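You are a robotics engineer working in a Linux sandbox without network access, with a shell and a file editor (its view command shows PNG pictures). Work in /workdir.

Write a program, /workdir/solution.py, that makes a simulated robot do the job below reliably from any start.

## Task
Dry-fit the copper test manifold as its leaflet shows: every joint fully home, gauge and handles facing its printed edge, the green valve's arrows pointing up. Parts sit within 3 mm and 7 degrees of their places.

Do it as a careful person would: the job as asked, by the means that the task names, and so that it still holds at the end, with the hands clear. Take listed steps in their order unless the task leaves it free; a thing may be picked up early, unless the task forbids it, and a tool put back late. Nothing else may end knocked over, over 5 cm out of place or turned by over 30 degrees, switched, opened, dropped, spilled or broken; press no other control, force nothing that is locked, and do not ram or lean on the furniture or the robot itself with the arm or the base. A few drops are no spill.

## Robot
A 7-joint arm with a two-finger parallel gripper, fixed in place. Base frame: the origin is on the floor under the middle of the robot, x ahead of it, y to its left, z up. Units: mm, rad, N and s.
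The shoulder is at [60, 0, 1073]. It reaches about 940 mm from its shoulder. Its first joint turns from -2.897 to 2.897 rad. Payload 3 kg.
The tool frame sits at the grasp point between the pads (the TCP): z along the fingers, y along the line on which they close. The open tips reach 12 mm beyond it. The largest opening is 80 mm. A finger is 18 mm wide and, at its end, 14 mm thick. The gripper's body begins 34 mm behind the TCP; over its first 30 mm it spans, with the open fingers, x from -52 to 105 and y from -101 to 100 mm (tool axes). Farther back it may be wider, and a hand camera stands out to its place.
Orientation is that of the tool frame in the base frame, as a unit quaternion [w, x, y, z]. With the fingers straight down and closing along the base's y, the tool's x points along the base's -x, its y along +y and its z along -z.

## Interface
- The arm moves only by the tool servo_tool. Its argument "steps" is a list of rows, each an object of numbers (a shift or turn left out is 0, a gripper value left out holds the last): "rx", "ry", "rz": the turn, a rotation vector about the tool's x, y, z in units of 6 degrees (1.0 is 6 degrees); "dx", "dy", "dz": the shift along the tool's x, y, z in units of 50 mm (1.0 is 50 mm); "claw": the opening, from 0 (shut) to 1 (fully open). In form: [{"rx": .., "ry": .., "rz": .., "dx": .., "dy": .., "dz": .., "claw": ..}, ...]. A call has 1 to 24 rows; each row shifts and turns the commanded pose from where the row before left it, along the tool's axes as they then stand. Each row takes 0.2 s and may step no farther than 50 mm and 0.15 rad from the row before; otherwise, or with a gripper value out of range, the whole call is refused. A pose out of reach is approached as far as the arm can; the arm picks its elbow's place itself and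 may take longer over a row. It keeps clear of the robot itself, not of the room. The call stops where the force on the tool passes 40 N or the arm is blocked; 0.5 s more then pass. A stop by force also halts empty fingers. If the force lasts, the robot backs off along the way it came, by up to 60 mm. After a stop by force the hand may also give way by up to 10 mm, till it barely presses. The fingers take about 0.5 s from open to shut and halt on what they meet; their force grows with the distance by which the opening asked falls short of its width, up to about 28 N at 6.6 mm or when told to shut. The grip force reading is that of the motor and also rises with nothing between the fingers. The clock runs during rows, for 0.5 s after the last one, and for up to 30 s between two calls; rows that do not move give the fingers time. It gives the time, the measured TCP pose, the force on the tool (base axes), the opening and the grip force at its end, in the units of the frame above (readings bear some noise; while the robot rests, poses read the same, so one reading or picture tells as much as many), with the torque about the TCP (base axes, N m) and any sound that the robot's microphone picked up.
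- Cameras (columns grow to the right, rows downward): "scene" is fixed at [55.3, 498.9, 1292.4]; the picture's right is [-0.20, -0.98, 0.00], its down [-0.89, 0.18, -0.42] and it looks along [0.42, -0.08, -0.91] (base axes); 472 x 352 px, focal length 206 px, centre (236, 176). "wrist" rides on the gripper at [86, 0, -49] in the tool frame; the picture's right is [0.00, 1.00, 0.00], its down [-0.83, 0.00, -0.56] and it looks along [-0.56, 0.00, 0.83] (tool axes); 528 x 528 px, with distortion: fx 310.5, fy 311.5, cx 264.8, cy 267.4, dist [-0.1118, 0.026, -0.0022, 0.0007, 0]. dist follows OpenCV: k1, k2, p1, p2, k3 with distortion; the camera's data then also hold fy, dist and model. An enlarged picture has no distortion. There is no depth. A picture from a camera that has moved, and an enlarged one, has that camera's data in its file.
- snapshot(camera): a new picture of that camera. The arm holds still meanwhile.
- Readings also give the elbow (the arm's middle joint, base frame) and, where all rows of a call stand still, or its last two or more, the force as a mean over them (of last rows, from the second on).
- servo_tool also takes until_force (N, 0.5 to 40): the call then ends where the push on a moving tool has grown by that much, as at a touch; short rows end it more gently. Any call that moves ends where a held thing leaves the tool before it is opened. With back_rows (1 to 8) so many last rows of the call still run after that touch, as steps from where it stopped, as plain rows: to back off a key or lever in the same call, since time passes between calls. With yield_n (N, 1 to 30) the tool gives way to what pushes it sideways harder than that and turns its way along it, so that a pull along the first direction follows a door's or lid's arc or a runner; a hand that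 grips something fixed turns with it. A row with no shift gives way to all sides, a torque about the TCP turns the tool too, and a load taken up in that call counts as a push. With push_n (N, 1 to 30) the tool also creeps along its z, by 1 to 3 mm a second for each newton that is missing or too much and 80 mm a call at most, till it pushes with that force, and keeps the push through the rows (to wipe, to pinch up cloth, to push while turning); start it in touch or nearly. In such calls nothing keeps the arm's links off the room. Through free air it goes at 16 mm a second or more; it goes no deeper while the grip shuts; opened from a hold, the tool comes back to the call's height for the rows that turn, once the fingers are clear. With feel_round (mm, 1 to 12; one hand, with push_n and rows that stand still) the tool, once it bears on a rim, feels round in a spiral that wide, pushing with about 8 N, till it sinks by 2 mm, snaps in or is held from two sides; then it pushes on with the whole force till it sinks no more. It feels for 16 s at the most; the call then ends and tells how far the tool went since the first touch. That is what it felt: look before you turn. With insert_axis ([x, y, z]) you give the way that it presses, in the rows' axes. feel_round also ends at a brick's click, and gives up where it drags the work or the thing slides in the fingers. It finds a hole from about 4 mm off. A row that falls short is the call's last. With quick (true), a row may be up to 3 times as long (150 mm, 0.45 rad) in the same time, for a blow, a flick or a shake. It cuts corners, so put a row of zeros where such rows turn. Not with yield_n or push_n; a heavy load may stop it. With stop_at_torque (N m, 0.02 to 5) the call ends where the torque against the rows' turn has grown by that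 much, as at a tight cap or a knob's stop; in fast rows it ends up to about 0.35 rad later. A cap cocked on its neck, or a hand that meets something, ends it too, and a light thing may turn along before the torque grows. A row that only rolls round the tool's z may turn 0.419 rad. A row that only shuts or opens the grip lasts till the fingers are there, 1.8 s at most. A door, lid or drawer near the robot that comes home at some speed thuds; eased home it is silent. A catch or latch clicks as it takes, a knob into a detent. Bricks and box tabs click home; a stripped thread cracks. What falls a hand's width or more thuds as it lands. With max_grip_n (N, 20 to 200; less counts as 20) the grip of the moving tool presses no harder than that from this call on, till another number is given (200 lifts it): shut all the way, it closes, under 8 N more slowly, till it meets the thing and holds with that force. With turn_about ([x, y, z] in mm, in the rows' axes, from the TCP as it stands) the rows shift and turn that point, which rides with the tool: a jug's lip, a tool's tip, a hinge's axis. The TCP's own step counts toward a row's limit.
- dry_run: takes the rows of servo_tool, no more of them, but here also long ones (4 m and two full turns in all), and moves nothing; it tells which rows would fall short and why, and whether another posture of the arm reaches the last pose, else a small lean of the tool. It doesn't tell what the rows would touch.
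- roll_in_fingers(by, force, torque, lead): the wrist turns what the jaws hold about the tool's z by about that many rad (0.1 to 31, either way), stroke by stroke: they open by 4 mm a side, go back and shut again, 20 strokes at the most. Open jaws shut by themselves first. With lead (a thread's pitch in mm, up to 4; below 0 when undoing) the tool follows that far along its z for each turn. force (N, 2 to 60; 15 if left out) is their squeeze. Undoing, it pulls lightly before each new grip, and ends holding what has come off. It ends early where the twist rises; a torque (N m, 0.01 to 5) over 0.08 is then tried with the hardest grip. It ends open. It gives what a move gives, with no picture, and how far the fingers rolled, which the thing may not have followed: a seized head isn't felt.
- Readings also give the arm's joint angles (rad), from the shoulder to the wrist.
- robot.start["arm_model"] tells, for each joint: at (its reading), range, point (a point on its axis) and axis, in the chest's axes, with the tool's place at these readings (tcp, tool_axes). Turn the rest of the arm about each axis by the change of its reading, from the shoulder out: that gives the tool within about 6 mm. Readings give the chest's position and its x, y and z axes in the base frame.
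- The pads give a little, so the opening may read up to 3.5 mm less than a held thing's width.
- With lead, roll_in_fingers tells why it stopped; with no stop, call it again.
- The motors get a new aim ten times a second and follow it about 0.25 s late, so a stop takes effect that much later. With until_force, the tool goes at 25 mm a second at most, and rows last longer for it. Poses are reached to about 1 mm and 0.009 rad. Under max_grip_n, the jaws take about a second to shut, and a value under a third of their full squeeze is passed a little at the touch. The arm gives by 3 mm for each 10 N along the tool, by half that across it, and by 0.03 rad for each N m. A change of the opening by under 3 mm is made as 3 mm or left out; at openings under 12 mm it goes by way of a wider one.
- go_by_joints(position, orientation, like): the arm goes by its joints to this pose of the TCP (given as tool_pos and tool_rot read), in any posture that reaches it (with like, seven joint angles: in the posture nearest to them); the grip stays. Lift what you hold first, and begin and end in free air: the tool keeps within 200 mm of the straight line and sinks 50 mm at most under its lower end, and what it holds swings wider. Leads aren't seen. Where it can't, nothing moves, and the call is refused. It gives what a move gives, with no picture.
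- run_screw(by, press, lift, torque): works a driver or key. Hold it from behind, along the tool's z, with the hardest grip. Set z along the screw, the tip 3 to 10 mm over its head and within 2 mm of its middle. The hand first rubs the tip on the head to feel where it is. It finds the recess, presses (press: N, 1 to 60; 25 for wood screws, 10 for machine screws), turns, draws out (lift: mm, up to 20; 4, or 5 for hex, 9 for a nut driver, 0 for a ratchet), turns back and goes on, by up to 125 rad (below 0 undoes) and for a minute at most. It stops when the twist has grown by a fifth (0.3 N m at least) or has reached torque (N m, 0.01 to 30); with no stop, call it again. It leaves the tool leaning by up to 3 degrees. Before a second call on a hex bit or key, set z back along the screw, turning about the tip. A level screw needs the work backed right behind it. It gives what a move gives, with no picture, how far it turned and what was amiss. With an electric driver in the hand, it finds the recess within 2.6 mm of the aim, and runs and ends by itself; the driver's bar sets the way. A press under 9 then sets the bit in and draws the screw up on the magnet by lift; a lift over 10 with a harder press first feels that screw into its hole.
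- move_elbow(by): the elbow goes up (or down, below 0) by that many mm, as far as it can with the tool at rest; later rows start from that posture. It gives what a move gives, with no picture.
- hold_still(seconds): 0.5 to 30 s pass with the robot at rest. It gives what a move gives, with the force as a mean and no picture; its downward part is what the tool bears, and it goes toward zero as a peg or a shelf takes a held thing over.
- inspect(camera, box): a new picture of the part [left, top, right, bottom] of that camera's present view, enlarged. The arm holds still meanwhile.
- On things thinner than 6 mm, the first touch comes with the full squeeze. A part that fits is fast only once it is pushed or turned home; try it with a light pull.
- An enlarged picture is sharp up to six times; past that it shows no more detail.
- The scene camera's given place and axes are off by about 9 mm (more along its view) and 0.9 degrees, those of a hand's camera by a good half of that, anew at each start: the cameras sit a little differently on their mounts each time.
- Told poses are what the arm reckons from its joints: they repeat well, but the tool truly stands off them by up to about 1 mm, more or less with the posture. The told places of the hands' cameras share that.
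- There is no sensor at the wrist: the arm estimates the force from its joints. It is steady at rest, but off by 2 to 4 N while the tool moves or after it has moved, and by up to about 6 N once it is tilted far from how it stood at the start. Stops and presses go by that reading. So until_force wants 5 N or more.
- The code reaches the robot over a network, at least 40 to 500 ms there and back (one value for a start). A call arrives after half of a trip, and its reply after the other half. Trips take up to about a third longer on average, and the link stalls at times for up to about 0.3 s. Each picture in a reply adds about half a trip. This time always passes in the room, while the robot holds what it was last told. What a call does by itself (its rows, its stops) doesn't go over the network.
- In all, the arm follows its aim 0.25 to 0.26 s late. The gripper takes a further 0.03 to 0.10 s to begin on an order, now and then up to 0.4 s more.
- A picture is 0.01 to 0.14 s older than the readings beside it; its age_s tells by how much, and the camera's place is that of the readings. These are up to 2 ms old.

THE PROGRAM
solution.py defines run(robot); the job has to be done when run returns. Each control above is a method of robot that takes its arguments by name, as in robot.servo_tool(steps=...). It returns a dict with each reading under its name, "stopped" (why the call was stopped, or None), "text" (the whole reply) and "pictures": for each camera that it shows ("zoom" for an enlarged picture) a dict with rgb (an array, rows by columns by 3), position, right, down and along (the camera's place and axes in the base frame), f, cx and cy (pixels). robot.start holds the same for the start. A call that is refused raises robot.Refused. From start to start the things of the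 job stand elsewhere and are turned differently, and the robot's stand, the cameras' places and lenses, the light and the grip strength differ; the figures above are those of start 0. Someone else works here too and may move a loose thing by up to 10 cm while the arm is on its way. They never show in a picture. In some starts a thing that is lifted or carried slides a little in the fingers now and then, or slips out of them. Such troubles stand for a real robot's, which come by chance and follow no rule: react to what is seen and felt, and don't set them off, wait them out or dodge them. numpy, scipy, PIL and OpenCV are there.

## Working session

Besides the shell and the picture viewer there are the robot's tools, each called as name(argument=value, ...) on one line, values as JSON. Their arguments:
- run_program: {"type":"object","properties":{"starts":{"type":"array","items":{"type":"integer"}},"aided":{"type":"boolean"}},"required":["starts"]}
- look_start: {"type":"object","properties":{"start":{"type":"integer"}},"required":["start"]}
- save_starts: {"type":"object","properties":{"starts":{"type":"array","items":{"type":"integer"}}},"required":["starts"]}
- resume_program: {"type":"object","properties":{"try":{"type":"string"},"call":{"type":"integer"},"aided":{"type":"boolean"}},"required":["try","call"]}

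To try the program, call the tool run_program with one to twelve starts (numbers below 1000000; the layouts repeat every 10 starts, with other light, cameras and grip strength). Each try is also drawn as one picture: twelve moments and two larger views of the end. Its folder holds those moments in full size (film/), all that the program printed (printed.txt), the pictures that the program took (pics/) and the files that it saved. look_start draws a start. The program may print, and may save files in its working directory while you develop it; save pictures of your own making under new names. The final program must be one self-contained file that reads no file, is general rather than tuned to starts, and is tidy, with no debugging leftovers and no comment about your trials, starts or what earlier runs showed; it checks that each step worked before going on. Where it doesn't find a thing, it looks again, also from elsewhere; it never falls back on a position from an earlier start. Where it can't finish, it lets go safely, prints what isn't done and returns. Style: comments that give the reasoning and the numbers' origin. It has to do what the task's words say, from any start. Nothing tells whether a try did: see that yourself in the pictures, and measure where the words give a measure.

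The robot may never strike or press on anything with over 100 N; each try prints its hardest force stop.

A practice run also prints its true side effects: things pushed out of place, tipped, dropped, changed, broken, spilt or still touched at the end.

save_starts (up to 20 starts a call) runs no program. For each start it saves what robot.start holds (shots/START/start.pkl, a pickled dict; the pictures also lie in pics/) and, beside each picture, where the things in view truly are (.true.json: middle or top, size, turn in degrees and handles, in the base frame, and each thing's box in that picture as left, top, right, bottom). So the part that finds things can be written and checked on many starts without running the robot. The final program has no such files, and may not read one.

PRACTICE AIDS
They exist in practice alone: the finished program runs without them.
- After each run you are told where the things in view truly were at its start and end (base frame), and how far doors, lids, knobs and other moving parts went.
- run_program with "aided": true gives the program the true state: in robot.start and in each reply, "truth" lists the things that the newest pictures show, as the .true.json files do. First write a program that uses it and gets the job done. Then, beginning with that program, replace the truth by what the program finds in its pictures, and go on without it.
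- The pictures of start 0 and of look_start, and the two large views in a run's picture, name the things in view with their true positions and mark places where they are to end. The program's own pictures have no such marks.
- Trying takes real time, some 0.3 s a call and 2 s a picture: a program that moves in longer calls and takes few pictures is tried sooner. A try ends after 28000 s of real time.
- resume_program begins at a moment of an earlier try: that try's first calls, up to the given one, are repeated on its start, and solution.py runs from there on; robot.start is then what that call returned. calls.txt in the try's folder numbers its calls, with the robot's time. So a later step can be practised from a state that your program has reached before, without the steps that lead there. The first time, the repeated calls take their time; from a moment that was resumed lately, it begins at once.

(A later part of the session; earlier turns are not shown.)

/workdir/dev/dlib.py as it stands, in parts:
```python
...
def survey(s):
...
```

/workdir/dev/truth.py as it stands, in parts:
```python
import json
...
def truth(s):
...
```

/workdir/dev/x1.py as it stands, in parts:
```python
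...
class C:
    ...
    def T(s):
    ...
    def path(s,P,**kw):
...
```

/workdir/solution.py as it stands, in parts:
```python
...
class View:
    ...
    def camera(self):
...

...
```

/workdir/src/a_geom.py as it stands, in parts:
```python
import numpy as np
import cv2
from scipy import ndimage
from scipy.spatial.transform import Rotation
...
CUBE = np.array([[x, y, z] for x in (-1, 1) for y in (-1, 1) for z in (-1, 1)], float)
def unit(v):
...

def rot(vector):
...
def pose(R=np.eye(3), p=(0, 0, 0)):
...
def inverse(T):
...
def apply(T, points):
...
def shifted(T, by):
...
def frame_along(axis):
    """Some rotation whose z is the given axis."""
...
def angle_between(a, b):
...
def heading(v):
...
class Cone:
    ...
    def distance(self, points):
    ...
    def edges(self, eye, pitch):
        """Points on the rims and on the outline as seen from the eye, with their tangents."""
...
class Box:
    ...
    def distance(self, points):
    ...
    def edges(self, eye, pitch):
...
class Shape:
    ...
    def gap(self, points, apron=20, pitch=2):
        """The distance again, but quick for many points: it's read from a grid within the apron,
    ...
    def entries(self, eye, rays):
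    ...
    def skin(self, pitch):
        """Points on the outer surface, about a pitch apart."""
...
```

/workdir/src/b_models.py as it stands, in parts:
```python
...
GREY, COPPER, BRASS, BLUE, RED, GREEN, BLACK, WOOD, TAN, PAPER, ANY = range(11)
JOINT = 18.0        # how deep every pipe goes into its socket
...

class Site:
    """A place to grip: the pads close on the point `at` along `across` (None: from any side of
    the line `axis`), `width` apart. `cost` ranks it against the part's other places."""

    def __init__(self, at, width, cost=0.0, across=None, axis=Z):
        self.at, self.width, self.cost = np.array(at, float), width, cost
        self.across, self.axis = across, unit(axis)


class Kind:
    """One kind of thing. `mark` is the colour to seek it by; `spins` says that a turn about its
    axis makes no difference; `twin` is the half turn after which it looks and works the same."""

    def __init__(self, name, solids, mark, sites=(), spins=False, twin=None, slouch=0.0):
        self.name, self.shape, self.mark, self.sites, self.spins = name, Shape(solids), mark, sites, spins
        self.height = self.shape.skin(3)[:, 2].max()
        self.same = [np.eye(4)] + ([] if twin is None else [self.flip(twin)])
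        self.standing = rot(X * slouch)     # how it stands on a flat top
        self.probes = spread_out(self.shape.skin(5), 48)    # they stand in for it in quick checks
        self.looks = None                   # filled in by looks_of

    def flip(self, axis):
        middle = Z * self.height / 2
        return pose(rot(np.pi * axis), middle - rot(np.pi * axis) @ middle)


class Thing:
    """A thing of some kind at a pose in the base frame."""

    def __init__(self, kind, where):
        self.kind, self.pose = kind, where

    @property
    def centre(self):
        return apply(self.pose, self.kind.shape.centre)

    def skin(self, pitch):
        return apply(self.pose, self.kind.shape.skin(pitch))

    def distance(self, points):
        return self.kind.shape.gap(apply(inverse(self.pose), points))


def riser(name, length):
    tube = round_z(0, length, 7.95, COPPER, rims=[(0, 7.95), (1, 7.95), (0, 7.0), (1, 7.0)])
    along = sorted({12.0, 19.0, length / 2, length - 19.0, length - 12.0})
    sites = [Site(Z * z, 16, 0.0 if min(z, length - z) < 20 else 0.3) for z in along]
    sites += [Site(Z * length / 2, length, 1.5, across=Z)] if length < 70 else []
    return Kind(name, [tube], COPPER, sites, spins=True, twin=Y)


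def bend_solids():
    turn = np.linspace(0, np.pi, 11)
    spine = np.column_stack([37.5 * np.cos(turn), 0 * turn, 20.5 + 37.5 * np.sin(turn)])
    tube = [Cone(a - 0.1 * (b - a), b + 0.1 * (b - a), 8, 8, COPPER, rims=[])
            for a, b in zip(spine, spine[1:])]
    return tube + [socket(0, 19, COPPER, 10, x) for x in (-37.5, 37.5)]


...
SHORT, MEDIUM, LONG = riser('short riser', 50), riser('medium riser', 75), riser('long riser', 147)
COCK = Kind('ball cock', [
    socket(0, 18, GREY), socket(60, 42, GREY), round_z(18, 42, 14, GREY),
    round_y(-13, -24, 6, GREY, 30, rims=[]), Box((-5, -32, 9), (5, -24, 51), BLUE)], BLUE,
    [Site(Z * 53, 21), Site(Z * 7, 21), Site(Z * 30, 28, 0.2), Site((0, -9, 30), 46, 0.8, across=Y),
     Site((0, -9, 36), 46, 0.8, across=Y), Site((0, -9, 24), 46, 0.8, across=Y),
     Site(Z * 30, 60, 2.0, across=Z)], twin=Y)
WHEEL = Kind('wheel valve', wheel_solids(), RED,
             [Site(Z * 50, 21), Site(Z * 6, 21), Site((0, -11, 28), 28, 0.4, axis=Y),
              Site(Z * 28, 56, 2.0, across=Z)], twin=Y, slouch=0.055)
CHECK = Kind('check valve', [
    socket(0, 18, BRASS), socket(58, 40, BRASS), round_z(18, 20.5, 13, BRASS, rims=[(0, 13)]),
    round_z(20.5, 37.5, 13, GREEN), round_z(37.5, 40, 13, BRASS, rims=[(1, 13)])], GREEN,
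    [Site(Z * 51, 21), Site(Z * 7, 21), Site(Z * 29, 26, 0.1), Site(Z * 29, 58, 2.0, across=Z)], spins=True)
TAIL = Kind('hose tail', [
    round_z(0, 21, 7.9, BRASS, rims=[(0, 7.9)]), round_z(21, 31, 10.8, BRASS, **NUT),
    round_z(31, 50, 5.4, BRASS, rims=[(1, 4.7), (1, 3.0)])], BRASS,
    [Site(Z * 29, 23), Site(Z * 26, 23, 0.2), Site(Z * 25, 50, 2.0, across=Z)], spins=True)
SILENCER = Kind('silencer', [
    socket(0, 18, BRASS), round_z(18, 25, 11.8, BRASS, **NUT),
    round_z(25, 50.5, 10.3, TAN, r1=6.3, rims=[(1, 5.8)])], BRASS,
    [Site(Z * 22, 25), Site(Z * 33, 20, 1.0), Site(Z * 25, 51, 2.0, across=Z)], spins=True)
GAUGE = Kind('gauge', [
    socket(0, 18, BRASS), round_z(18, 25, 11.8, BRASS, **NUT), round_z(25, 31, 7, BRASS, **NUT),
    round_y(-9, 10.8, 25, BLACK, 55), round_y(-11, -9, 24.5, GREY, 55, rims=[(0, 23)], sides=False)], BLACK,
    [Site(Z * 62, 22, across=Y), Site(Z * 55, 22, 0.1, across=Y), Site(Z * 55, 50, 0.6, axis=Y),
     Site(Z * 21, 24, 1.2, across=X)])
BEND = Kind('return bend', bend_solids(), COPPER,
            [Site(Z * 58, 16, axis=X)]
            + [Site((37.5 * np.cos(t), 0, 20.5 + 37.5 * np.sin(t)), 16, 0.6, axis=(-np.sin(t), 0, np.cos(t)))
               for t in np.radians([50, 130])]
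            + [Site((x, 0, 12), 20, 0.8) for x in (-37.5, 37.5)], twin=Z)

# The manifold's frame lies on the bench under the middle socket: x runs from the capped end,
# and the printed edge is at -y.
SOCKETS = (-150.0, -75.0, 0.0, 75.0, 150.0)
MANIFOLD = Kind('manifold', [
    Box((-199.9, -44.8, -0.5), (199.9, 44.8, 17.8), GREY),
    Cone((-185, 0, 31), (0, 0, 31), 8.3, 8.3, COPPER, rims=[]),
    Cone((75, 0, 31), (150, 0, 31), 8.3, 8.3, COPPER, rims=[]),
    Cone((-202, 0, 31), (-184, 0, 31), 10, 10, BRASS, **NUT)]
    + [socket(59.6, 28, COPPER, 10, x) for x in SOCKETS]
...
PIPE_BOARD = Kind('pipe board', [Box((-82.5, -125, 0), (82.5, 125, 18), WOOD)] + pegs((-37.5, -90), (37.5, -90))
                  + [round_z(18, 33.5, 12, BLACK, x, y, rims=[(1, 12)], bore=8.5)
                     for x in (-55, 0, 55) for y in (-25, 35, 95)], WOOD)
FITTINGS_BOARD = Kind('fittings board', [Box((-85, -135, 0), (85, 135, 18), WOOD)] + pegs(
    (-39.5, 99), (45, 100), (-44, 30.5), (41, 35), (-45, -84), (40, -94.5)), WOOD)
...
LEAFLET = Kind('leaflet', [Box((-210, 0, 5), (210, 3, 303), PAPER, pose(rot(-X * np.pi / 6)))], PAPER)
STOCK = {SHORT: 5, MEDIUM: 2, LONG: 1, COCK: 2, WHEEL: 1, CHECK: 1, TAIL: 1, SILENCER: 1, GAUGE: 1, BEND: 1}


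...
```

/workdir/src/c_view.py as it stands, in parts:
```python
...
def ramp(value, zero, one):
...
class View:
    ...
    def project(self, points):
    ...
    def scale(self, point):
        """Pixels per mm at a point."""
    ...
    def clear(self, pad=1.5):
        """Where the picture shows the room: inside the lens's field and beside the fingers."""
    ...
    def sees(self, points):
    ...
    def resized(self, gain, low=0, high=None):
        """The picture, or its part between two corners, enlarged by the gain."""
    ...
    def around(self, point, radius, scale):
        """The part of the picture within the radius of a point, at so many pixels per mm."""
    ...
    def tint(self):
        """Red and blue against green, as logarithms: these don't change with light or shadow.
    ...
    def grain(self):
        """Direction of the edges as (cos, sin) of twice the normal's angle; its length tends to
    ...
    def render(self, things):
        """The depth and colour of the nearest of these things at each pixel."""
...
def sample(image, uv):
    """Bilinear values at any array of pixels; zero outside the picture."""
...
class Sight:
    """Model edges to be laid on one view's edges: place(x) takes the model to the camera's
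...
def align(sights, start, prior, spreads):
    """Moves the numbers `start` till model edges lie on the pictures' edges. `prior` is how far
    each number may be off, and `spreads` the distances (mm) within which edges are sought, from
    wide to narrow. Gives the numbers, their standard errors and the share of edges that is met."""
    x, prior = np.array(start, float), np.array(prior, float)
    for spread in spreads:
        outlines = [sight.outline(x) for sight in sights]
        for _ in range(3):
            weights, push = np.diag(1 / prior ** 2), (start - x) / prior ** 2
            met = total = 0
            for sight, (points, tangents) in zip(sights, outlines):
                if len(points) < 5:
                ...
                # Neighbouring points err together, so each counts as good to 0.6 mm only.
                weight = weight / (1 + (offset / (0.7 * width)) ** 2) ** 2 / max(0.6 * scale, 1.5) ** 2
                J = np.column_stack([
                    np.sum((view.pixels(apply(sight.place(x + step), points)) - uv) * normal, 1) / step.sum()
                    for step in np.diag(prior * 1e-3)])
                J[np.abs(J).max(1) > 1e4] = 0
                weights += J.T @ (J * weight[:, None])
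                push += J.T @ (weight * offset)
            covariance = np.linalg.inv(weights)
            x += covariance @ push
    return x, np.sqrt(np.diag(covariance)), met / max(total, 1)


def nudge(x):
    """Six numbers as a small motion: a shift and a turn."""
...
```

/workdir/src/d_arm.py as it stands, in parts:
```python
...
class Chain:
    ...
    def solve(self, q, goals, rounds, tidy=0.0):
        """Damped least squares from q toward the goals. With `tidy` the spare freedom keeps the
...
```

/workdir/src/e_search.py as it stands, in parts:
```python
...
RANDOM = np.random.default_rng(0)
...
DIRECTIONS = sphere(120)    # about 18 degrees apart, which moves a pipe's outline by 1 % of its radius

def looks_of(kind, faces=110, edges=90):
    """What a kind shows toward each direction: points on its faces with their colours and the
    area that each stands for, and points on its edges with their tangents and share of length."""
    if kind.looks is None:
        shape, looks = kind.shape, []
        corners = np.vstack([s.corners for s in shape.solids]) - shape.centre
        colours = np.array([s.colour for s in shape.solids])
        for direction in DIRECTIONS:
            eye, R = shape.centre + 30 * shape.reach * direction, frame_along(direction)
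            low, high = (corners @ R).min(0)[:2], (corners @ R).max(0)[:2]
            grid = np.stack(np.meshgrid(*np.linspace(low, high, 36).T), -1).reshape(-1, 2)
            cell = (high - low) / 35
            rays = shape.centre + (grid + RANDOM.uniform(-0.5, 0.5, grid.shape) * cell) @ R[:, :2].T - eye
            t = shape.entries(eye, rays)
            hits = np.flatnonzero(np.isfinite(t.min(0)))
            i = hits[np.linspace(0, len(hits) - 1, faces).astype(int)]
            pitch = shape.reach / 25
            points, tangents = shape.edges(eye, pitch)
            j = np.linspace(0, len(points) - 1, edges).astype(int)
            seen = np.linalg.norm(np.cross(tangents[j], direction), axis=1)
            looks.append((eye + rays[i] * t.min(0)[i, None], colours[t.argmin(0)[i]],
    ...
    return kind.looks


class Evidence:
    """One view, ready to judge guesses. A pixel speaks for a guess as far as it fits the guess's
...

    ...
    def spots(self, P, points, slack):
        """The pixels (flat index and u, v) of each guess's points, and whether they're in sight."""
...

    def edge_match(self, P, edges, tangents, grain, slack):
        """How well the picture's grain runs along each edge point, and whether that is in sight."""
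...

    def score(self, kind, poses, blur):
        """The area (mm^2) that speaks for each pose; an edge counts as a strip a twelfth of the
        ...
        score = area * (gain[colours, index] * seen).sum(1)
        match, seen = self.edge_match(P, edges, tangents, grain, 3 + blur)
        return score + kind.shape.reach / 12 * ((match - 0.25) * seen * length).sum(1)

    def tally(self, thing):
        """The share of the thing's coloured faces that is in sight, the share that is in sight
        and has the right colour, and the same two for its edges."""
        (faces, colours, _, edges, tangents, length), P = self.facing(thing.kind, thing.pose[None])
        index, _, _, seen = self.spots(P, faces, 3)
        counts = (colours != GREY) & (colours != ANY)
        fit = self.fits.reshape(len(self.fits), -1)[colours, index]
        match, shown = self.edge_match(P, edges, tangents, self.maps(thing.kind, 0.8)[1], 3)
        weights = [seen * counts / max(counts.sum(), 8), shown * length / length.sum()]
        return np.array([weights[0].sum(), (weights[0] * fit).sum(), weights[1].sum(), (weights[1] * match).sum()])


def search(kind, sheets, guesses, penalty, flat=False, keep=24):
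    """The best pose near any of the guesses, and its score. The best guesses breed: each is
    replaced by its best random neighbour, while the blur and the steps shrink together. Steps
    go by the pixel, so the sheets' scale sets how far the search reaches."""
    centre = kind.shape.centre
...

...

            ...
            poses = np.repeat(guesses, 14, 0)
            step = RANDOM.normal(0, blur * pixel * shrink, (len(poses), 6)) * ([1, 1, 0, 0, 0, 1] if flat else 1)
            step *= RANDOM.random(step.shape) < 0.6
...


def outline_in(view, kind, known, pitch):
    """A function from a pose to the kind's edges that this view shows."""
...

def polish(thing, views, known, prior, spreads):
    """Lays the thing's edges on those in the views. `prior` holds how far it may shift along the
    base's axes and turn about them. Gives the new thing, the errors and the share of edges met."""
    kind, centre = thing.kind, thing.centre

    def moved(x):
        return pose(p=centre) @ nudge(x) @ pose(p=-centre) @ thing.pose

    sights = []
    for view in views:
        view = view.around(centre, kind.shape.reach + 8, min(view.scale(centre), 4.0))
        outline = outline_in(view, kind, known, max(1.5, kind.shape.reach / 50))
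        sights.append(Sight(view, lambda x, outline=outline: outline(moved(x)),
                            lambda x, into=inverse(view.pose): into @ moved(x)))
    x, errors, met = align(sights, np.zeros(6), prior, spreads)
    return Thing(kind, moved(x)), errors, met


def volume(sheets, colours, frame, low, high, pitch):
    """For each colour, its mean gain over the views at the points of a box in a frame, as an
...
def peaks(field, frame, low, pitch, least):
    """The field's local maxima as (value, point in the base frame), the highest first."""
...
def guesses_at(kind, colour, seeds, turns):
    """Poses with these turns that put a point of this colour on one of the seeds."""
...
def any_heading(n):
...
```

```bash
cd /workdir && python - <<'E'
def sub(f,a,b):
    s=open(f).read(); assert s.count(a)==1,(f,a,s.count(a)); open(f,'w').write(s.replace(a,b))
def between(f,a,b,new):
    s=open(f).read(); i=s.index(a); j=s.index(b,i); open(f,'w').write(s[:i]+new+s[j:])
m='src/b_models.py'
between(m,'class Site:','class Kind:','''class Site:
    """A stretch of a part, from a to b, that the pads can close on, `width` apart: along `across`,
    or from any side if that is None. `cost` ranks it against the part's other sites."""

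    def __init__(self, a, b, width, cost=0.0, across=None):
        self.a, self.b = (Z * end if np.isscalar(end) else np.array(end, float) for end in (a, b))
        self.width, self.cost, self.across = width, cost, across


''')
between(m,"    along = sorted({12.0","    return Kind(name, [tube]",'''    sites = [Site(max(length - 45, length / 2 - 10), length, 16)]
    sites += [Site(length / 2 - 15, length - 30, 16, 0.3)] if length > 100 else []
    sites += [end_to_end(length)] if length < 70 else []
''')
sub(m,'def riser(name, length):','''def end_to_end(length):
    """The last resort for a part that lies tight along something."""
    return Site((-7, 0, length / 2), (7, 0, length / 2), length, 2.5, across=Z)


def riser(name, length):''')
between(m,"    [Site(Z * 53, 21)","WHEEL = Kind",'''    [Site(42, 60, 21, 0.2), Site(18, 42, 28), Site((0, -9, 18), (0, -9, 42), 46, 0.6, across=Y), end_to_end(60)],
    twin=Y)
''')
between(m,"             [Site(Z * 50, 21)","CHECK = Kind",'''             [Site(42, 56, 21), Site((0, -3, 28), (0, -19, 28), 28, 0.4), end_to_end(56)], twin=Y, slouch=0.055)
''')
between(m,"    [Site(Z * 51, 21)","TAIL = Kind",'''    [Site(40, 58, 21, 0.2), Site(0, 18, 21, 0.2), Site(18, 40, 26), end_to_end(58)], spins=True)
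''')
between(m,"    [Site(Z * 29, 23)","SILENCER = Kind",'''    [Site(21, 31, 22), Site(31, 50, 11, 0.5), Site(0, 21, 16, 0.8), end_to_end(50)], spins=True)
''')
between(m,"    [Site(Z * 22, 25)","GAUGE = Kind",'''    [Site(18, 25, 24), Site(0, 18, 21, 0.8), end_to_end(51)], spins=True)
''')
between(m,"    [Site(Z * 62, 22","BEND = Kind",'''    [Site(48, 72, 22, across=Y), Site((0, -10, 55), (0, 10, 55), 50, 0.4), Site(0, 18, 21, 1.0)])
''')
between(m,"            [Site(Z * 58, 16, axis=X)]","\n# The manifold's frame",'''            [Site(arch(t - 12), arch(t + 12), 16.5, cost) for t, cost in ((90, 0), (50, 0.8), (15, 1.0))]
            + [Site((37.5, 0, 0), (37.5, 0, 19), 20, 1.0)], twin=Z)
''')
sub(m,'''def bend_solids():
    turn = np.linspace(0, np.pi, 11)
    spine = np.column_stack([37.5 * np.cos(turn), 0 * turn, 20.5 + 37.5 * np.sin(turn)])
''','''def arch(degrees):
    """A point on the middle line of the return bend."""
    return np.array([37.5 * np.cos(np.radians(degrees)), 0, 20.5 + 37.5 * np.sin(np.radians(degrees))])


def bend_solids():
    spine = [arch(degrees) for degrees in range(0, 181, 18)]
''')
sub(m,"        self.looks = None                   # filled in by looks_of\n","")
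sub(m,"import numpy","import numpy") if False else None
sub(m,'''    """A thing of some kind at a pose in the base frame."""

    def __init__(self, kind, where):
        self.kind, self.pose = kind, where
''','''    """A thing of some kind at a pose in the base frame; `merit` (0 to 1) is how well it matched
    the pictures in which it was found."""

    def __init__(self, kind, where, merit=1.0):
        self.kind, self.pose, self.merit = kind, where, merit
''')
sub('src/a_geom.py','import numpy as np\nimport cv2\n','from functools import lru_cache\n\nimport cv2\nimport numpy as np\n')
e='src/e_search.py'
between(e,'def looks_of','class Evidence','''@lru_cache(None)
def looks_of(kind, faces=110, edges=90):
    """What a kind shows toward each direction: points on its faces with their colours and the
    area that each stands for, and points on its edges with their tangents and share of length."""
    shape, looks = kind.shape, []
    corners = np.vstack([s.corners for s in shape.solids]) - shape.centre
    colours = np.array([s.colour for s in shape.solids])
    for direction in DIRECTIONS:
        eye, R = shape.centre + 30 * shape.reach * direction, frame_along(direction)
        low, high = (corners @ R).min(0)[:2], (corners @ R).max(0)[:2]
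        grid = np.stack(np.meshgrid(*np.linspace(low, high, 36).T), -1).reshape(-1, 2)
        cell = (high - low) / 35
        rays = shape.centre + (grid + RANDOM.uniform(-0.5, 0.5, grid.shape) * cell) @ R[:, :2].T - eye
        t = shape.entries(eye, rays)
        hits = np.flatnonzero(np.isfinite(t.min(0)))
        i = hits[np.linspace(0, len(hits) - 1, faces).astype(int)]
        pitch = shape.reach / 25
        points, tangents = shape.edges(eye, pitch)
        j = np.linspace(0, len(points) - 1, edges).astype(int)
        seen = np.linalg.norm(np.cross(tangents[j], direction), axis=1)
        looks.append((eye + rays[i] * t.min(0)[i, None], colours[t.argmin(0)[i]], len(hits) * cell.prod() / faces,
                      points[j], tangents[j], seen * len(points) * pitch / edges))
    return [np.array(column, int if k == 1 else np.float32) for k, column in enumerate(zip(*looks))]


''')
sub(e,"def search(kind, sheets, guesses, penalty, flat=False, keep=24):","def search(kind, sheets, guesses, penalty=lambda kind, poses: 0, free=1, keep=24):")
sub(e,"(len(poses), 6)) * ([1, 1, 0, 0, 0, 1] if flat else 1)","(len(poses), 6)) * free")
sub(e,'''    go by the pixel, so the sheets' scale sets how far the search reaches."""''','''    go by the pixel, so the sheets' scale sets how far the search reaches; `free` weights the
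    three shifts and three turns."""''')
s=open(e).read(); i=s.index('    def edge_match'); j=s.index('    def score('); 
between(e,"    def tally(self","def search(",'''    def tally(self, thing):
        """Of the thing's coloured faces: the share that is in sight, and the share that is in
        sight and has the right colour."""
        (faces, colours, *_), P = self.facing(thing.kind, thing.pose[None])
        index, _, _, seen = self.spots(P, faces, 3)
        counts = (colours != GREY) & (colours != ANY)
        fit = self.fits.reshape(len(self.fits), -1)[colours, index]
        return np.array([(seen & counts).sum(), (fit * (seen & counts)).sum()]) / max(counts.sum(), 8)


''')
between(e,"    def edge_match","    def score(","")
sub(e,'''        match, seen = self.edge_match(P, edges, tangents, grain, 3 + blur)
        return score + kind.shape.reach / 12 * ((match - 0.25) * seen * length).sum(1)
''','''        index, u, v, seen = self.spots(P, edges, 3 + blur)
        step = tangents @ np.swapaxes(P[:, :, :3], 1, 2)
        du, dv = step[..., 0] - u * step[..., 2], step[..., 1] - v * step[..., 2]
        match = ((dv * dv - du * du) * grain[0][index] - 2 * du * dv * grain[1][index]) / (du * du + dv * dv + 1e-9)
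        return score + kind.shape.reach / 12 * ((np.minimum(match, 1) - 0.25) * seen * length).sum(1)
''')
sub(e,'''def polish(thing, views, known, prior, spreads):
    """Lays the thing's edges on those in the views. `prior` holds how far it may shift along the
    base's axes and turn about them. Gives the new thing, the errors and the share of edges met."""
    kind, centre = thing.kind, thing.centre

    def moved(x):
        return pose(p=centre) @ nudge(x) @ pose(p=-centre) @ thing.pose

    sights = []
    for view in views:
        view = view.around(centre, kind.shape.reach + 8, min(view.scale(centre), 4.0))
''','''def polish(thing, views, known, prior, spreads, about=None):
    """Lays the thing's edges on those in the views. `prior` holds how far it may shift along the
    axes of the frame `about` (else the base's, at its centre) and turn about them. Gives the new
    thing; its merit is the share of its edges that were met."""
    kind, centre = thing.kind, thing.centre
    about = pose(p=centre) if about is None else about
    inner = inverse(about) @ thing.pose

    def moved(x):
        return about @ nudge(x) @ inner

    sights = []
    for view in views:
        view = view.around(centre, kind.shape.reach + 8, min(view.scale(centre), 4.0))
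''')
sub(e,'''    x, errors, met = align(sights, np.zeros(6), prior, spreads)
    return Thing(kind, moved(x)), errors, met''','''    x, met = align(sights, np.zeros(6), prior, spreads)
    return Thing(kind, moved(x), met)''')
c='src/c_view.py'
sub(c,"Gives the numbers, their standard errors and the share of edges that is met.","Gives the numbers and the share of edges that is met.")
sub(c,'''            covariance = np.linalg.inv(weights)
            x += covariance @ push
    return x, np.sqrt(np.diag(covariance)), met / max(total, 1)''','''            x += np.linalg.solve(weights, push)
    return x, met / max(total, 1)''')
E
cat > src/f_scene.py <<'E'


# ----------------------------------------------------------------------------- the scene

FREE = np.array([3, 3, 3, 0.1, 0.1, 0.1])           # how far polishing may move a part
FLAT = np.array([6, 6, 1e-3, 1e-5, 1e-5, 0.03])     # and a thing that stands on the bench
# The colours to seek, the rarest first, and the parts that each may belong to.
MARKS = {BLUE: [COCK], RED: [WHEEL], GREEN: [CHECK], BLACK: [GAUGE], COPPER: [SHORT, MEDIUM, LONG, BEND],
         BRASS: [CHECK, TAIL, SILENCER], TAN: [SILENCER]}


def find_manifold(views):
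    """The manifold among the copper that the views agree on, at any usual bench height."""
    sheets = [Evidence(view.resized(0.4), []) for view in views]
    low = np.array([-700, -900, 700])
    field = volume(sheets, [COPPER], np.eye(4), low, (1000, 1000, 830), 7)[0]
    seeds = np.array([point for _, point in peaks(field, np.eye(4), low, 7, 0.15)[:60]])
    if len(seeds) == 0:
        return None
    guesses = guesses_at(MANIFOLD, COPPER, seeds, any_heading(12000))
    found, _ = search(MANIFOLD, sheets, guesses, free=[1, 1, 1, 0, 0, 1], keep=64)
    manifold = Thing(MANIFOLD, found)
    seen, right = np.sum([sheet.tally(manifold) for sheet in sheets], 0)
    log('manifold', found[:3, 3], np.degrees(heading(found[:3, 0])), seen, right)  # dev
    return manifold if seen > 1.5 and right > 0.4 * seen else None


def bench_tint(views):
    """The commonest tint of the pictures, which is that of the grey bench."""
    tints = np.vstack([view.tint()[::4, ::4].reshape(-1, 2) for view in views])
    counts, *bins = np.histogram2d(*tints.T, 60, [[-0.15, 0.15]] * 2)
    best = np.unravel_index(ndimage.gaussian_filter(counts, 1.5).argmax(), counts.shape)
    return np.array([edges[i:i + 2].mean() for edges, i in zip(bins, best)])


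def pad_edges(opening):
    """The edges of the black pads' backs in the tool's frame, measured in enlarged pictures."""
    x, near, far = 8.35, -5.62, 10.11
    lines = np.array([[(x, 3, far), (x, 8.5, far)], [(-x, 3, near), (-x, 7.1, near)],
                      [(x, 9.5, near + 1), (x, 9.5, far - 1)], [(1 - x, 8.09, near), (x - 1, 8.09, near)]])
    lines = np.vstack([(lines + Y * opening / 2) * [1, side, 1] for side in (1, -1)])
    points = [np.linspace(a, b, int(np.linalg.norm(b - a) / 0.6)) for a, b in lines]
    return np.vstack(points), np.vstack([np.tile(unit(p[-1] - p[0]), (len(p), 1)) for p in points])


def calibrate(camera, manifold, views, pad_views):
    """Finds how the camera really sits on the hand, together with the manifold's pose: seen from
    many sides the manifold must stay in one place, and the pads must be where the hand has them."""
    def place(x):
        return pose(rot(Z * x[9]) @ manifold.pose[:3, :3], manifold.pose[:3, 3] + x[6:9])

    def sight(view):
        outline = outline_in(view, MANIFOLD, [], 5)
        return Sight(view, lambda x: outline(place(x)), lambda x: inverse(view.told @ nudge(x)) @ place(x))

    # The mount is off by some 5 mm and half a degree.
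    x, prior = np.zeros(10), [6, 6, 6, 0.012, 0.012, 0.012, 15, 15, 10, 0.05]
    pads = [Sight(view, lambda x, view=view: pad_edges(view.opening), lambda x: inverse(camera.in_tool @ nudge(x)))
            for view in pad_views]
    for more, spreads in (([], (12, 8, 5)), ([], (3, 2, 1, 0.6)), (pads, (2, 1.2, 0.6, 0.3))):
        x, met = align([sight(v) for v in views if v.sees(manifold.skin(20)).mean() > 0.3] + more, x, prior, spreads)
        camera.error = nudge(x)
        log('calibrate', x[:3], x[3:6] * 1000, place(x)[:3, 3], np.degrees(heading(place(x)[:3, 0])), met)  # dev
    log('pads', align(pads, x, np.full(10, 1e-6), (0.3,))[1])  # dev
    return Thing(MANIFOLD, place(x), met)


def arrow_vote(valve, views, known):
    """Above zero if the arrows on the check valve's green band point along its z, below zero if
    against it. Going along an arrow, its white widens all at once and then tapers to the tip."""
    height, turn = np.linspace(21, 37, 33), np.linspace(0, 2 * np.pi, 144, endpoint=False)
    out = np.column_stack([np.cos(turn), np.sin(turn), 0 * turn])
    points = apply(valve.pose, 13 * out + height[:, None, None] * Z)
    white = weight = np.zeros(points.shape[:2])
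    for view in views:
        view = view.around(valve.centre, 25, min(view.scale(valve.centre), 4.0))
        facing = np.sum(unit(view.eye - points) * (out @ valve.pose[:3, :3].T), -1)
        uv = view.project(points)
        free = (view.clear() > 0) & (view.render(known)[0] > apply(inverse(view.pose), valve.centre)[2])
        trust = np.maximum(facing - 0.3, 0) ** 2 * sample(free.astype(np.float32), uv)
        white = white + trust * ramp(sample(view.tint()[..., 0], uv), -0.6, -0.2)
        weight = weight + trust
    profile = (white.sum(1) / np.maximum(weight.sum(1), 1e-6))
    log('arrows', (profile * 100).round().astype(int), weight.sum())  # dev
    rise = np.diff(profile)
    return np.sum(rise[2:-2] ** 3) / max(np.sum(np.abs(rise[2:-2]) ** 3), 1e-9)


class Scene:
    """What is known of the bench: the manifold, the furniture round it, and the parts."""

    def __init__(self, manifold):
        self.manifold, self.furniture, self.loose, self.fitted = manifold, [], [], {}
        self.places = np.zeros((0, 3))      # points of the bench top, well inside its edges

    @property
    def bench(self):
        return self.manifold.pose[2, 3]

    def things(self, *without):
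        things = [self.manifold, *self.furniture, *self.fitted.values(), *self.loose]
        return [thing for thing in things if thing not in without]

    def wanted(self, kind):
        return sum(slot.kind is kind and slot not in self.fitted for slot in SLOTS)

    def lacking(self):
        """The kinds of which fewer loose parts are known than are still to be fitted."""
        return [k for k in PARTS if sum(t.kind is k and t.merit > 0.55 for t in self.loose) < self.wanted(k)]

    def local(self, points):
        return apply(inverse(self.manifold.pose), points)

    def off_row(self, points):
        """The level distance from the row of sockets."""
        x, y = np.moveaxis(self.local(points), -1, 0)[:2]
        return np.hypot(np.maximum(np.abs(x) - SOCKETS[-1], 0), y)

    def find_furniture(self, views):
        """The board at each end of the manifold and the leaflet behind it; they're in the hand's
        way and hide parts."""
        small, boards = [view.resized(0.4) for view in views], (PIPE_BOARD, FITTINGS_BOARD)
        for kinds, low, high in ((boards, (-520, -300, 18), (-100, 200, 30)), (boards, (100, -300, 18), (520, 200, 30)),
                                 ((LEAFLET,), (-350, 100, 20), (350, 280, 100))):
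            kind = kinds[0]
            sheets = [Evidence(view, self.things()) for view in small]
            field = volume(sheets, [kind.mark], self.manifold.pose, low, high, 10)[0]
            seeds = apply(self.manifold.pose, low + np.argwhere(field > 0.25)[:, ::-1] * 10)
            if len(seeds) < 30:
                continue
            sheets = [sheet for sheet in sheets if sheet.view.sees(seeds).mean() > 0.1]
            # All three stand roughly square to the manifold.
            turns = rot(np.outer(RANDOM.uniform(-0.6, 0.6, 3000), Z)) @ self.manifold.pose[:3, :3]
            guesses = guesses_at(kind, kind.mark, seeds, turns)
            guesses[:, 2, 3] = self.bench
            # The wall behind the bench is the colour of paper too.
            found, score = search(kind, sheets, guesses, lambda _, T: 1e4 * np.maximum(self.local(T[:, :3, 3])[:, 1] - high[1], 0),
                                  free=[1, 1, 0, 0, 0, 1], keep=32)
            # The boards differ only in what stands on them, which takes the full pictures to see.
            options = [polish(Thing(kind, found @ pose(rot(Z * turn))), views, self.things(), FLAT, (5, 2, 1))
                       for kind in kinds for turn in ([0, np.pi] if kinds is boards else [0])]
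            if score > 0:
                self.furniture.append(max(options, key=lambda option: option.merit))

    def map_bench(self, views):
        """Finds where the bench is, by its plain grey; the floor and the next table are tinted."""
        x, y = np.meshgrid(np.arange(-620, 621, 10), np.arange(-420, 321, 10))
        points = apply(self.manifold.pose, np.dstack([x, y, 0 * x]))
        seen = grey = 0
        for view in (view.resized(0.4) for view in views):
            bare = (view.clear() > 0) & np.isinf(view.render(self.things())[0])
            plain = bare & (np.linalg.norm(view.tint(), axis=2) < 0.09) & (view.rgb.max(2) > 50)
            seen, grey = (n + sample(m.astype(np.float32), view.project(points)) for n, m in ((seen, bare), (grey, plain)))
        bench = ((seen > 0.9) & (grey > 0.5 * seen)) | (gap(points, self.things()) < 25)
        self.places = points[ndimage.distance_transform_edt(np.pad(bench, 1))[1:-1, 1:-1] * 10 > 55]

    def identify(self, seed, colour, views):
        """The part that best explains the colour at the seed, or None if none fits."""
        kinds, known = [kind for kind in MARKS[colour] if self.wanted(kind)], self.things()
        views = sorted((v for v in views if v.sees(seed)), key=lambda v: -v.scale(seed))[:6]
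        radius = max(kind.shape.reach for kind in kinds) * 1.6 + 10
        sheets = [Evidence(view.around(seed, radius, 0.9), known) for view in views]
        if len(views) < 2 or np.mean([sample(s.gain[colour], s.view.project(seed + 3 * CUBE)).max() for s in sheets]) < 0.15:
            return None
        # The leaflet bears nothing, though it shows pictures of pipes.
        near = [t for t in known if t.distance(seed[None])[0] < radius and t.kind is not LEAFLET]

        def unrest(kind, poses):
            """A part neither reaches into other things nor floats."""
            points = apply(poses, kind.probes)
            least = np.minimum(gap(points, near), points[..., 2] - self.bench).min(1)
            return 60 * np.maximum(-2.5 - least, 0) + 12 * np.clip(least - 3, 0, 30)

        options = []
        for kind in kinds:
            # Parts mostly stand or lie level, so most of the guesses do.
            level = rot(np.outer(RANDOM.integers(4, size=300), X) * np.pi / 2) @ rot(
                np.outer(RANDOM.integers(4, size=300), Z) * np.pi / 2)
            turns = np.vstack([any_heading(300) @ kind.standing, any_heading(300) @ level,
                               Rotation.random(400, random_state=RANDOM).as_matrix()])
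            options.append((kind, *search(kind, sheets, guesses_at(kind, colour, [seed], turns), unrest)))
        best = max(score for *_, score in options)
        if best < 60:
            return None
        # Turned end for end or back to front a part covers nearly the same pixels, and so do the
        # small brass parts among each other; fine edges have to decide between these.
        options = [(kind, T) for kind, T, score in options if score > 0.75 * best]
        options += [(kind, search(kind, sheets, (T @ kind.flip(axis))[None], unrest, keep=1)[0]) for kind, T in options
                    for axis in {TAIL: [X], SILENCER: [X], GAUGE: [Z], BEND: [X]}.get(kind, [])]
        things = [polish(Thing(kind, T), views, known, FREE, (2, 1)) for kind, T in options]
        scores = [np.mean([s.score(t.kind, t.pose[None], 0.8) for s in sheets]) - unrest(t.kind, t.pose[None])[0] for t in things]
        thing = things[np.argmax([score * t.merit for score, t in zip(scores, things)])]
        seen, right = np.sum([sheet.tally(thing) for sheet in sheets], 0)
        thing.note = [(t.kind.name[:5], round(s), round(t.merit, 2)) for s, t in zip(scores, things)], round(seen, 1), round(right / max(seen, .8), 2)  # dev
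        thing.merit *= min(right / max(seen, 0.8) / 0.7, 1) * min(max(scores) / 150, 1)
        return thing if thing.merit > 0.4 else None

    def shows(self, thing, views):
        """How much of the thing the views should show, and what share of that has its colour."""
        reach = thing.kind.shape.reach
        views = [view.around(thing.centre, reach + 5, 0.9) for view in views if view.sees(thing.centre)]
        seen, right = sum((Evidence(view, self.things(thing)).tally(thing) for view in views), np.zeros(2))
        return seen, right / max(seen, 1e-3)

    def review(self, views, middle, size):
        """Brings the loose parts up to date in a box of this size, square to the manifold. Each
        find explains its pixels away, so that nothing is counted twice. Gives the new finds."""
        for thing in list(self.loose):
            seen, right = self.shows(thing, views)
            if seen > 0.8 and right < 0.4:
                log('gone', thing.kind.name, self.local(thing.centre), seen, right)  # dev
                self.loose.remove(thing)
        frame, finds, tried = self.manifold.pose, [], []
        low, high = (self.local(middle) + side * np.array(size) / 2 for side in (-1, 1))
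        low[2] = max(low[2], 6)
        for _ in range(2):
            sheets = [Evidence(view.resized(min(0.6, 0.7 / view.scale(middle))), self.things()) for view in views]
            before = len(finds)
            for colour, field in zip(MARKS, volume(sheets, list(MARKS), frame, low, high, 4)):
                for _, seed in peaks(field, frame, low, 4, 0.1)[:40] if any(map(self.wanted, MARKS[colour])) else []:
                    if gap(seed[None], self.things())[0] < 4 or any(
                            c == colour and np.linalg.norm(seed - p) < 20 for c, p in tried):
                        continue
                    found = self.identify(seed, colour, views)
                    if found:
                        finds.append(found)
                        self.loose.append(found)
                    else:
                        tried.append((colour, seed))
            if len(finds) == before:
                break
        return finds
E
python - <<'E'
def sub(f,a,b):
    s=open(f).read(); assert s.count(a)==1,(f,a,s.count(a)); open(f,'w').write(s.replace(a,b))
m='/workdir/src/b_models.py'
sub(m,"STOCK = {SHORT: 5, MEDIUM: 2, LONG: 1, COCK: 2, WHEEL: 1, CHECK: 1, TAIL: 1, SILENCER: 1, GAUGE: 1, BEND: 1}\n",'''PARTS = (SHORT, MEDIUM, LONG, COCK, WHEEL, CHECK, TAIL, SILENCER, GAUGE, BEND)


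class Slot:
    """A place in the assembly. It stands on other slots, or on a socket given by its number."""

    def __init__(self, kind, *on):
        self.kind, self.below = kind, [slot for slot in on if isinstance(slot, Slot)]
        self.columns = [slot.columns[0] for slot in self.below] or list(on)
        # The sockets' mouths are 60 mm above the bench.
        self.foot = max([slot.foot + slot.kind.height for slot in self.below], default=60) - JOINT
        self.pose = pose(p=(np.mean([SOCKETS[column - 1] for column in self.columns]), 0, self.foot))
        self.name = f"the {kind.name} over socket {' and '.join(map(str, self.columns))}"


def leaflet_steps():
    """The slots in the leaflet's order. Within a step the low parts come first, so that the hand
    doesn't have to work beside a tall one."""
    r1, r5, r2, r3, r4 = Slot(SHORT, 1), Slot(SHORT, 5), Slot(MEDIUM, 2), Slot(MEDIUM, 3), Slot(LONG, 4)
    v1, v5, v2, v3 = Slot(COCK, r1), Slot(COCK, r5), Slot(WHEEL, r2), Slot(CHECK, r3)
    s1, s5, tail, s3 = Slot(SHORT, v1), Slot(SHORT, v5), Slot(TAIL, v2), Slot(SHORT, v3)
    return [r1, r5, r2, r3, r4, v1, v5, v2, v3, s1, s5, tail, s3,
            Slot(SILENCER, s5), Slot(GAUGE, s1), Slot(BEND, s3, r4)]


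SLOTS = leaflet_steps()
''')
sub(m,'''def end_to_end(length):''','''def gap(points, things, within=20):
    """How far each point is from the nearest of these things; it's right up to `within`, at least."""
    least, flat = np.full(points.shape[:-1], np.inf), points.reshape(-1, 3)
    low, high = flat.min(0), flat.max(0)
    for thing in things:
        if np.linalg.norm(np.clip(thing.centre, low, high) - thing.centre) < thing.kind.shape.reach + within:
            least = np.minimum(least, thing.distance(points))
    return least


def end_to_end(length):''')
E
sed -i 's/^def log.*//' dev/dlib.py && sed -i '2i def log(*a,**k): print(*[np.round(x,2) if isinstance(x,(float,np.ndarray,np.floating)) else x for x in a],flush=True)' dev/dlib.py
cat > dev/t2.py <<'E'
import sys; sys.path.insert(0,'/workdir/dev')
from dlib import *
from truth import truth
cv2.setNumThreads(1)
for s in map(int,sys.argv[2:]):
    cam,ws,M=survey(s); t=time.time()
    sc=Scene(Thing(MANIFOLD,shifted(M,Z*0.6))); sc.find_furniture(ws); t1=time.time()-t
    sc.review(ws,apply(M,(-40,-30,55)),(1120,620,100)); tr=truth(s); sc.map_bench(ws)
    L=sc.local(sc.places)
    print('START',s,round(t1),round(time.time()-t),len(sc.loose),[(f.kind.name[:4],*apply(inverse(M),f.pose[:3,3])[:2].round().astype(int).tolist(),round(np.degrees(heading((inverse(M)@f.pose)[:3,0])))) for f in sc.furniture],len(L),L.min(0)[:2],L.max(0)[:2],[k.name for k in sc.lacking()])
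    for th in sc.loose:
        c=min((o for o in tr if o[0]==th.kind.name),key=lambda o:np.linalg.norm(th.centre-o[1]),default=None)
        d=th.centre-c[1]; tilt=np.degrees(angle_between(th.pose[:3,2],Z)); 
        if (len(th.kind.same)>1 or th.kind is CHECK) and th.kind is not BEND: tilt=min(tilt,180-tilt)
        ct=min(c[3],180-c[3]) if len(th.kind.same)>1 or th.kind is CHECK else c[3]
        bad=np.linalg.norm(d)>4 or abs(tilt-ct)>8
        if np.linalg.norm(d)<15: tr=[o for o in tr if o is not c]+[(c[0],np.array(c[1])+1e-3,999,c[3])]
        if bad or th.merit<0.55 or sys.argv[1]=='v': print('  ',th.kind.name,apply(inverse(M),th.centre).round(),d.round(1) if np.linalg.norm(d)<30 else 'FALSE',round(tilt),c[3],round(th.merit,2),*th.note)
    for o in tr:
        if o[2]!=999: print('   MISSED',o)
    pickle.dump((sc.manifold.pose,[(f.kind.name,f.pose) for f in sc.furniture],[(f.kind.name,f.pose,f.merit) for f in sc.loose],sc.places),open(f'/workdir/dev/scene{s}.pkl','wb'))
E
export OMP_NUM_THREADS=1 OPENBLAS_NUM_THREADS=1; (python dev/t2.py q 10 11 12 13 14 > /tmp/a.txt 2>&1 &  python dev/t2.py q 15 16 17 18 19 > /tmp/b.txt 2>&1; wait); cat /tmp/a.txt /tmp/b.txt | cut -c1-220
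```

```text
START 10 5 32 17 [('pipe', -315, -60, 0), ('fitt', 315, -56, 1), ('leaf', -121, 175, -12)] 4365 [-570. -370.] [420. 270.] []
   hose tail [537.  16.  18.] FALSE 79 0 0.57 [('hose ', 444, np.float32(0.46)), ('silen', 434, np.float32(0.32)), ('hose ', 463, np.float32(0.57)), ('silen', 419, np.float32(0.26))] 4.0 0.94
START 11 4 26 19 [('pipe', -314, -60, 0), ('fitt', 341, -34, -3), ('leaf', -73, 159, 14)] 4132 [-570. -370.] [450. 270.] ['ball cock']
   ball cock [-26. -37.  49.] [-0.4 -0.2 -0.4] 1 0 0.48 [('ball ', 185, np.float32(0.57))] 5.8 0.59
   gauge [-445.  300.   45.] FALSE 50 0 0.43 [('gauge', 401, np.float32(0.45)), ('gauge', 485, np.float32(0.43))] 1.7 0.88
   short riser [-102.  194.   27.] FALSE 36 0 0.47 [('short', 76, np.float32(0.91)), ('mediu', 86, np.float32(0.74)), ('retur', 96, np.float32(0.68)), ('retur', 0, 0.0)] 1.1 0.56
START 12 3 26 17 [('pipe', -361, -49, 0), ('fitt', 327, -71, -3), ('leaf', -33, 189, -1)] 4458 [-570. -230.] [420. 270.] []
   hose tail [538.  13.  15.] FALSE 91 0 0.55 [('hose ', 373, np.float32(0.38)), ('silen', 439, np.float32(0.41)), ('hose ', 479, np.float32(0.55)), ('silen', 513, np.float32(0.46))] 4.7 0.94
START 13 3 28 17 [('pipe', -289, -67, 11), ('fitt', 308, -101, 3), ('leaf', 9, 114, 3)] 4000 [-570. -220.] [420. 270.] []
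   hose tail [536.  12.  16.] FALSE 90 84 0.52 [('hose ', 442, np.float32(0.4)), ('silen', 413, np.float32(0.3)), ('hose ', 475, np.float32(0.52)), ('silen', 507, np.float32(0.45))] 6.0 0.87
START 14 4 27 17 [('pipe', -307, -31, 7), ('fitt', 315, -51, 4), ('leaf', -145, 138, -5)] 4101 [-570. -370.] [430. 270.] []
   hose tail [537.  14.  17.] FALSE 73 0 0.51 [('hose ', 502, np.float32(0.5)), ('silen', 438, np.float32(0.36)), ('hose ', 485, np.float32(0.51)), ('silen', 476, np.float32(0.49))] 5.8 0.9
START 15 5 40 19 [('pipe', -288, -59, 7), ('fitt', 332, -65, 6), ('leaf', -52, 163, -2)] 4202 [-570. -220.] [420. 270.] []
   hose tail [533.  12.  24.] FALSE 36 0 0.49 [('hose ', 474, np.float32(0.49)), ('silen', 410, np.float32(0.38)), ('hose ', 492, np.float32(0.36)), ('silen', 555, np.float32(0.3))] 3.0 0.89
   short riser [-98. 206.  29.] FALSE 31 0 0.41 [('short', 78, np.float32(0.78))] 0.9 0.79
START 16 3 25 16 [('pipe', -311, -5, -6), ('fitt', 320, -60, 0), ('leaf', -52, 170, -2)] 4308 [-570. -370.] [440. 270.] ['ball cock']
   ball cock [ 207. -120.   30.] [ 1.3  0.2 -1.6] 1 0 0.47 [('ball ', 494, np.float32(0.47))] 5.9 0.81
   ball cock [   3. -209.   30.] [ 2.6  0.4 -2.2] 1 0 0.51 [('ball ', 431, np.float32(0.51))] 6.0 0.84
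   medium riser [-245.   82.   53.] [ 2.  -2.1 -3.9] 4 0 0.76 [('short', 587, np.float32(0.72)), ('mediu', 616, np.float32(0.76))] 2.9 0.79
   long riser [-356.   97.   89.] [ 2.7  1.2 -4.5] 2 0 0.83 [('long ', 1998, np.float32(0.83))] 2.6 0.9
   medium riser [-299.   87.   55.] [ 1.8 -3.2 -2.5] 4 0 0.77 [('short', 572, np.float32(0.77)), ('mediu', 713, np.float32(0.77))] 3.0 0.78
   short riser [-386.   58.   41.] [ 2.3  1.1 -4.4] 2 0 0.84 [('short', 484, np.float32(0.84)), ('mediu', 164, np.float32(0.63))] 3.6 0.85
   hose tail [-452.  -54.   23.] [ 2.   0.1 -3.9] 3 0 0.75 [('hose ', 324, np.float32(0.75)), ('silen', 275, np.float32(0.56)), ('hose ', 186, np.float32(0.53)), ('silen', 177, np.float32(0.4))] 3.0 0.71
START 17 3 29 19 [('pipe', -315, -60, 0), ('fitt', 327, -36, 4), ('leaf', 86, 165, -7)] 4160 [-570. -370.] [420. 270.] ['short riser', 'wheel valve', 'silencer']
   wheel valve [166.  85.  28.] [-0.2  0.1  0.5] 2 3 0.55 [('wheel', 804, np.float32(0.68))] 5.2 0.56
   gauge [-458.  299.   33.] FALSE 65 0 0.67 [('gauge', 336, np.float32(0.45)), ('gauge', 278, np.float32(0.67))] 1.3 0.77
   gauge [-405.  247.   75.] FALSE 49 0 0.74 [('gauge', 273, np.float32(0.74)), ('gauge', 184, np.float32(0.67))] 1.0 0.8
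   return bend [-292.   61.   41.] FALSE 14 0 0.66 [('long ', 839, np.float32(0.67)), ('retur', 954, np.float32(0.66)), ('retur', 818, np.float32(0.53))] 2.9 0.75
   short riser [-328.   91.   23.] [ 1.3  1.7 -2.8] 1 0 0.48 [('short', 103, np.float32(0.7))] 0.9 0.78
   short riser [ 89. 208.  24.] FALSE 36 0 0.5 [('short', 83, np.float32(0.91)), ('long ', 73, np.float32(0.88))] 1.0 0.76
   MISSED ('silencer', [513.0, -152.0, 773.0], 112.0, 0)
START 18 4 27 17 [('pipe', -315, -60, 0), ('fitt', 302, -26, 6), ('leaf', -1, 170, -9)] 4340 [-570. -370.] [430. 270.] []
   hose tail [537.  14.  16.] FALSE 67 0 0.5 [('hose ', 419, np.float32(0.38)), ('silen', 477, np.float32(0.31)), ('hose ', 513, np.float32(0.5)), ('silen', 492, np.float32(0.47))] 6.0 0.9
START 19 4 25 18 [('pipe', -281, -85, 8), ('fitt', 320, -60, 0), ('leaf', 16, 167, 2)] 4381 [-570. -230.] [430. 270.] ['ball cock']
   ball cock [  75. -170.   30.] [ 0.2  0.5 -0.5] 1 0 0.52 [('ball ', 376, np.float32(0.52))] 5.8 0.87
   gauge [-442.  296.   54.] FALSE 48 0 0.4 [('gauge', 168, np.float32(0.4)), ('gauge', 48, np.float32(0.58))] 1.3 0.76
   hose tail [537.  14.  17.] FALSE 76 0 0.53 [('hose ', 527, np.float32(0.53)), ('silen', 549, np.float32(0.4)), ('hose ', 528, np.float32(0.49)), ('silen', 542, np.float32(0.39))] 6.0 0.92
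```

```bash
cd /workdir && cat > dev/v.py <<'E'
import sys; sys.path.insert(0,'/workdir/dev')
from dlib import *
ims=[]
for s in (10,14,17,13):
    cam,ws,M=survey(s); Mp,f,l,pl=pickle.load(open(f'dev/scene{s}.pkl','rb'))
    x,y=np.meshgrid(np.arange(-700,700,1.6),np.arange(400,-450,-1.6)); P=apply(Mp,np.dstack([x,y,0*x]))
    st=np.array([np.where((sample(v.clear(),v.project(P))>0)[...,None],sample(v.rgb,v.project(P)),np.nan) for v in ws])
    im=np.nan_to_num(np.nanmedian(st,0)).astype(np.uint8)[:,:,::-1].copy()
    for p in apply(inverse(Mp),pl): cv2.circle(im,(int((p[0]+700)/1.6),int((400-p[1])/1.6)),1,(0,200,0),-1)
    ims.append(im)
    v=ws[3]; print(s,cam.cast,sample(v.tint(),v.project(apply(Mp,np.array([[0,-380,0],[100,-380,0],[-50,-200,0]])))).ravel())
grid(ims,2,'view/a.png')
E
python dev/v.py 2>/dev/null
```

```text
10 [ 0.05 -0.1 ] [ 0.    0.    0.    0.    0.01 -0.01]
14 [ 0.04 -0.05] [ 0.    0.    0.    0.   -0.    0.01]
17 [ 0.   -0.05] [ 0.04 -0.07  0.06 -0.1  -0.01  0.  ]
13 [ 0.02 -0.04] [ 0.    0.    0.    0.   -0.    0.01]
```

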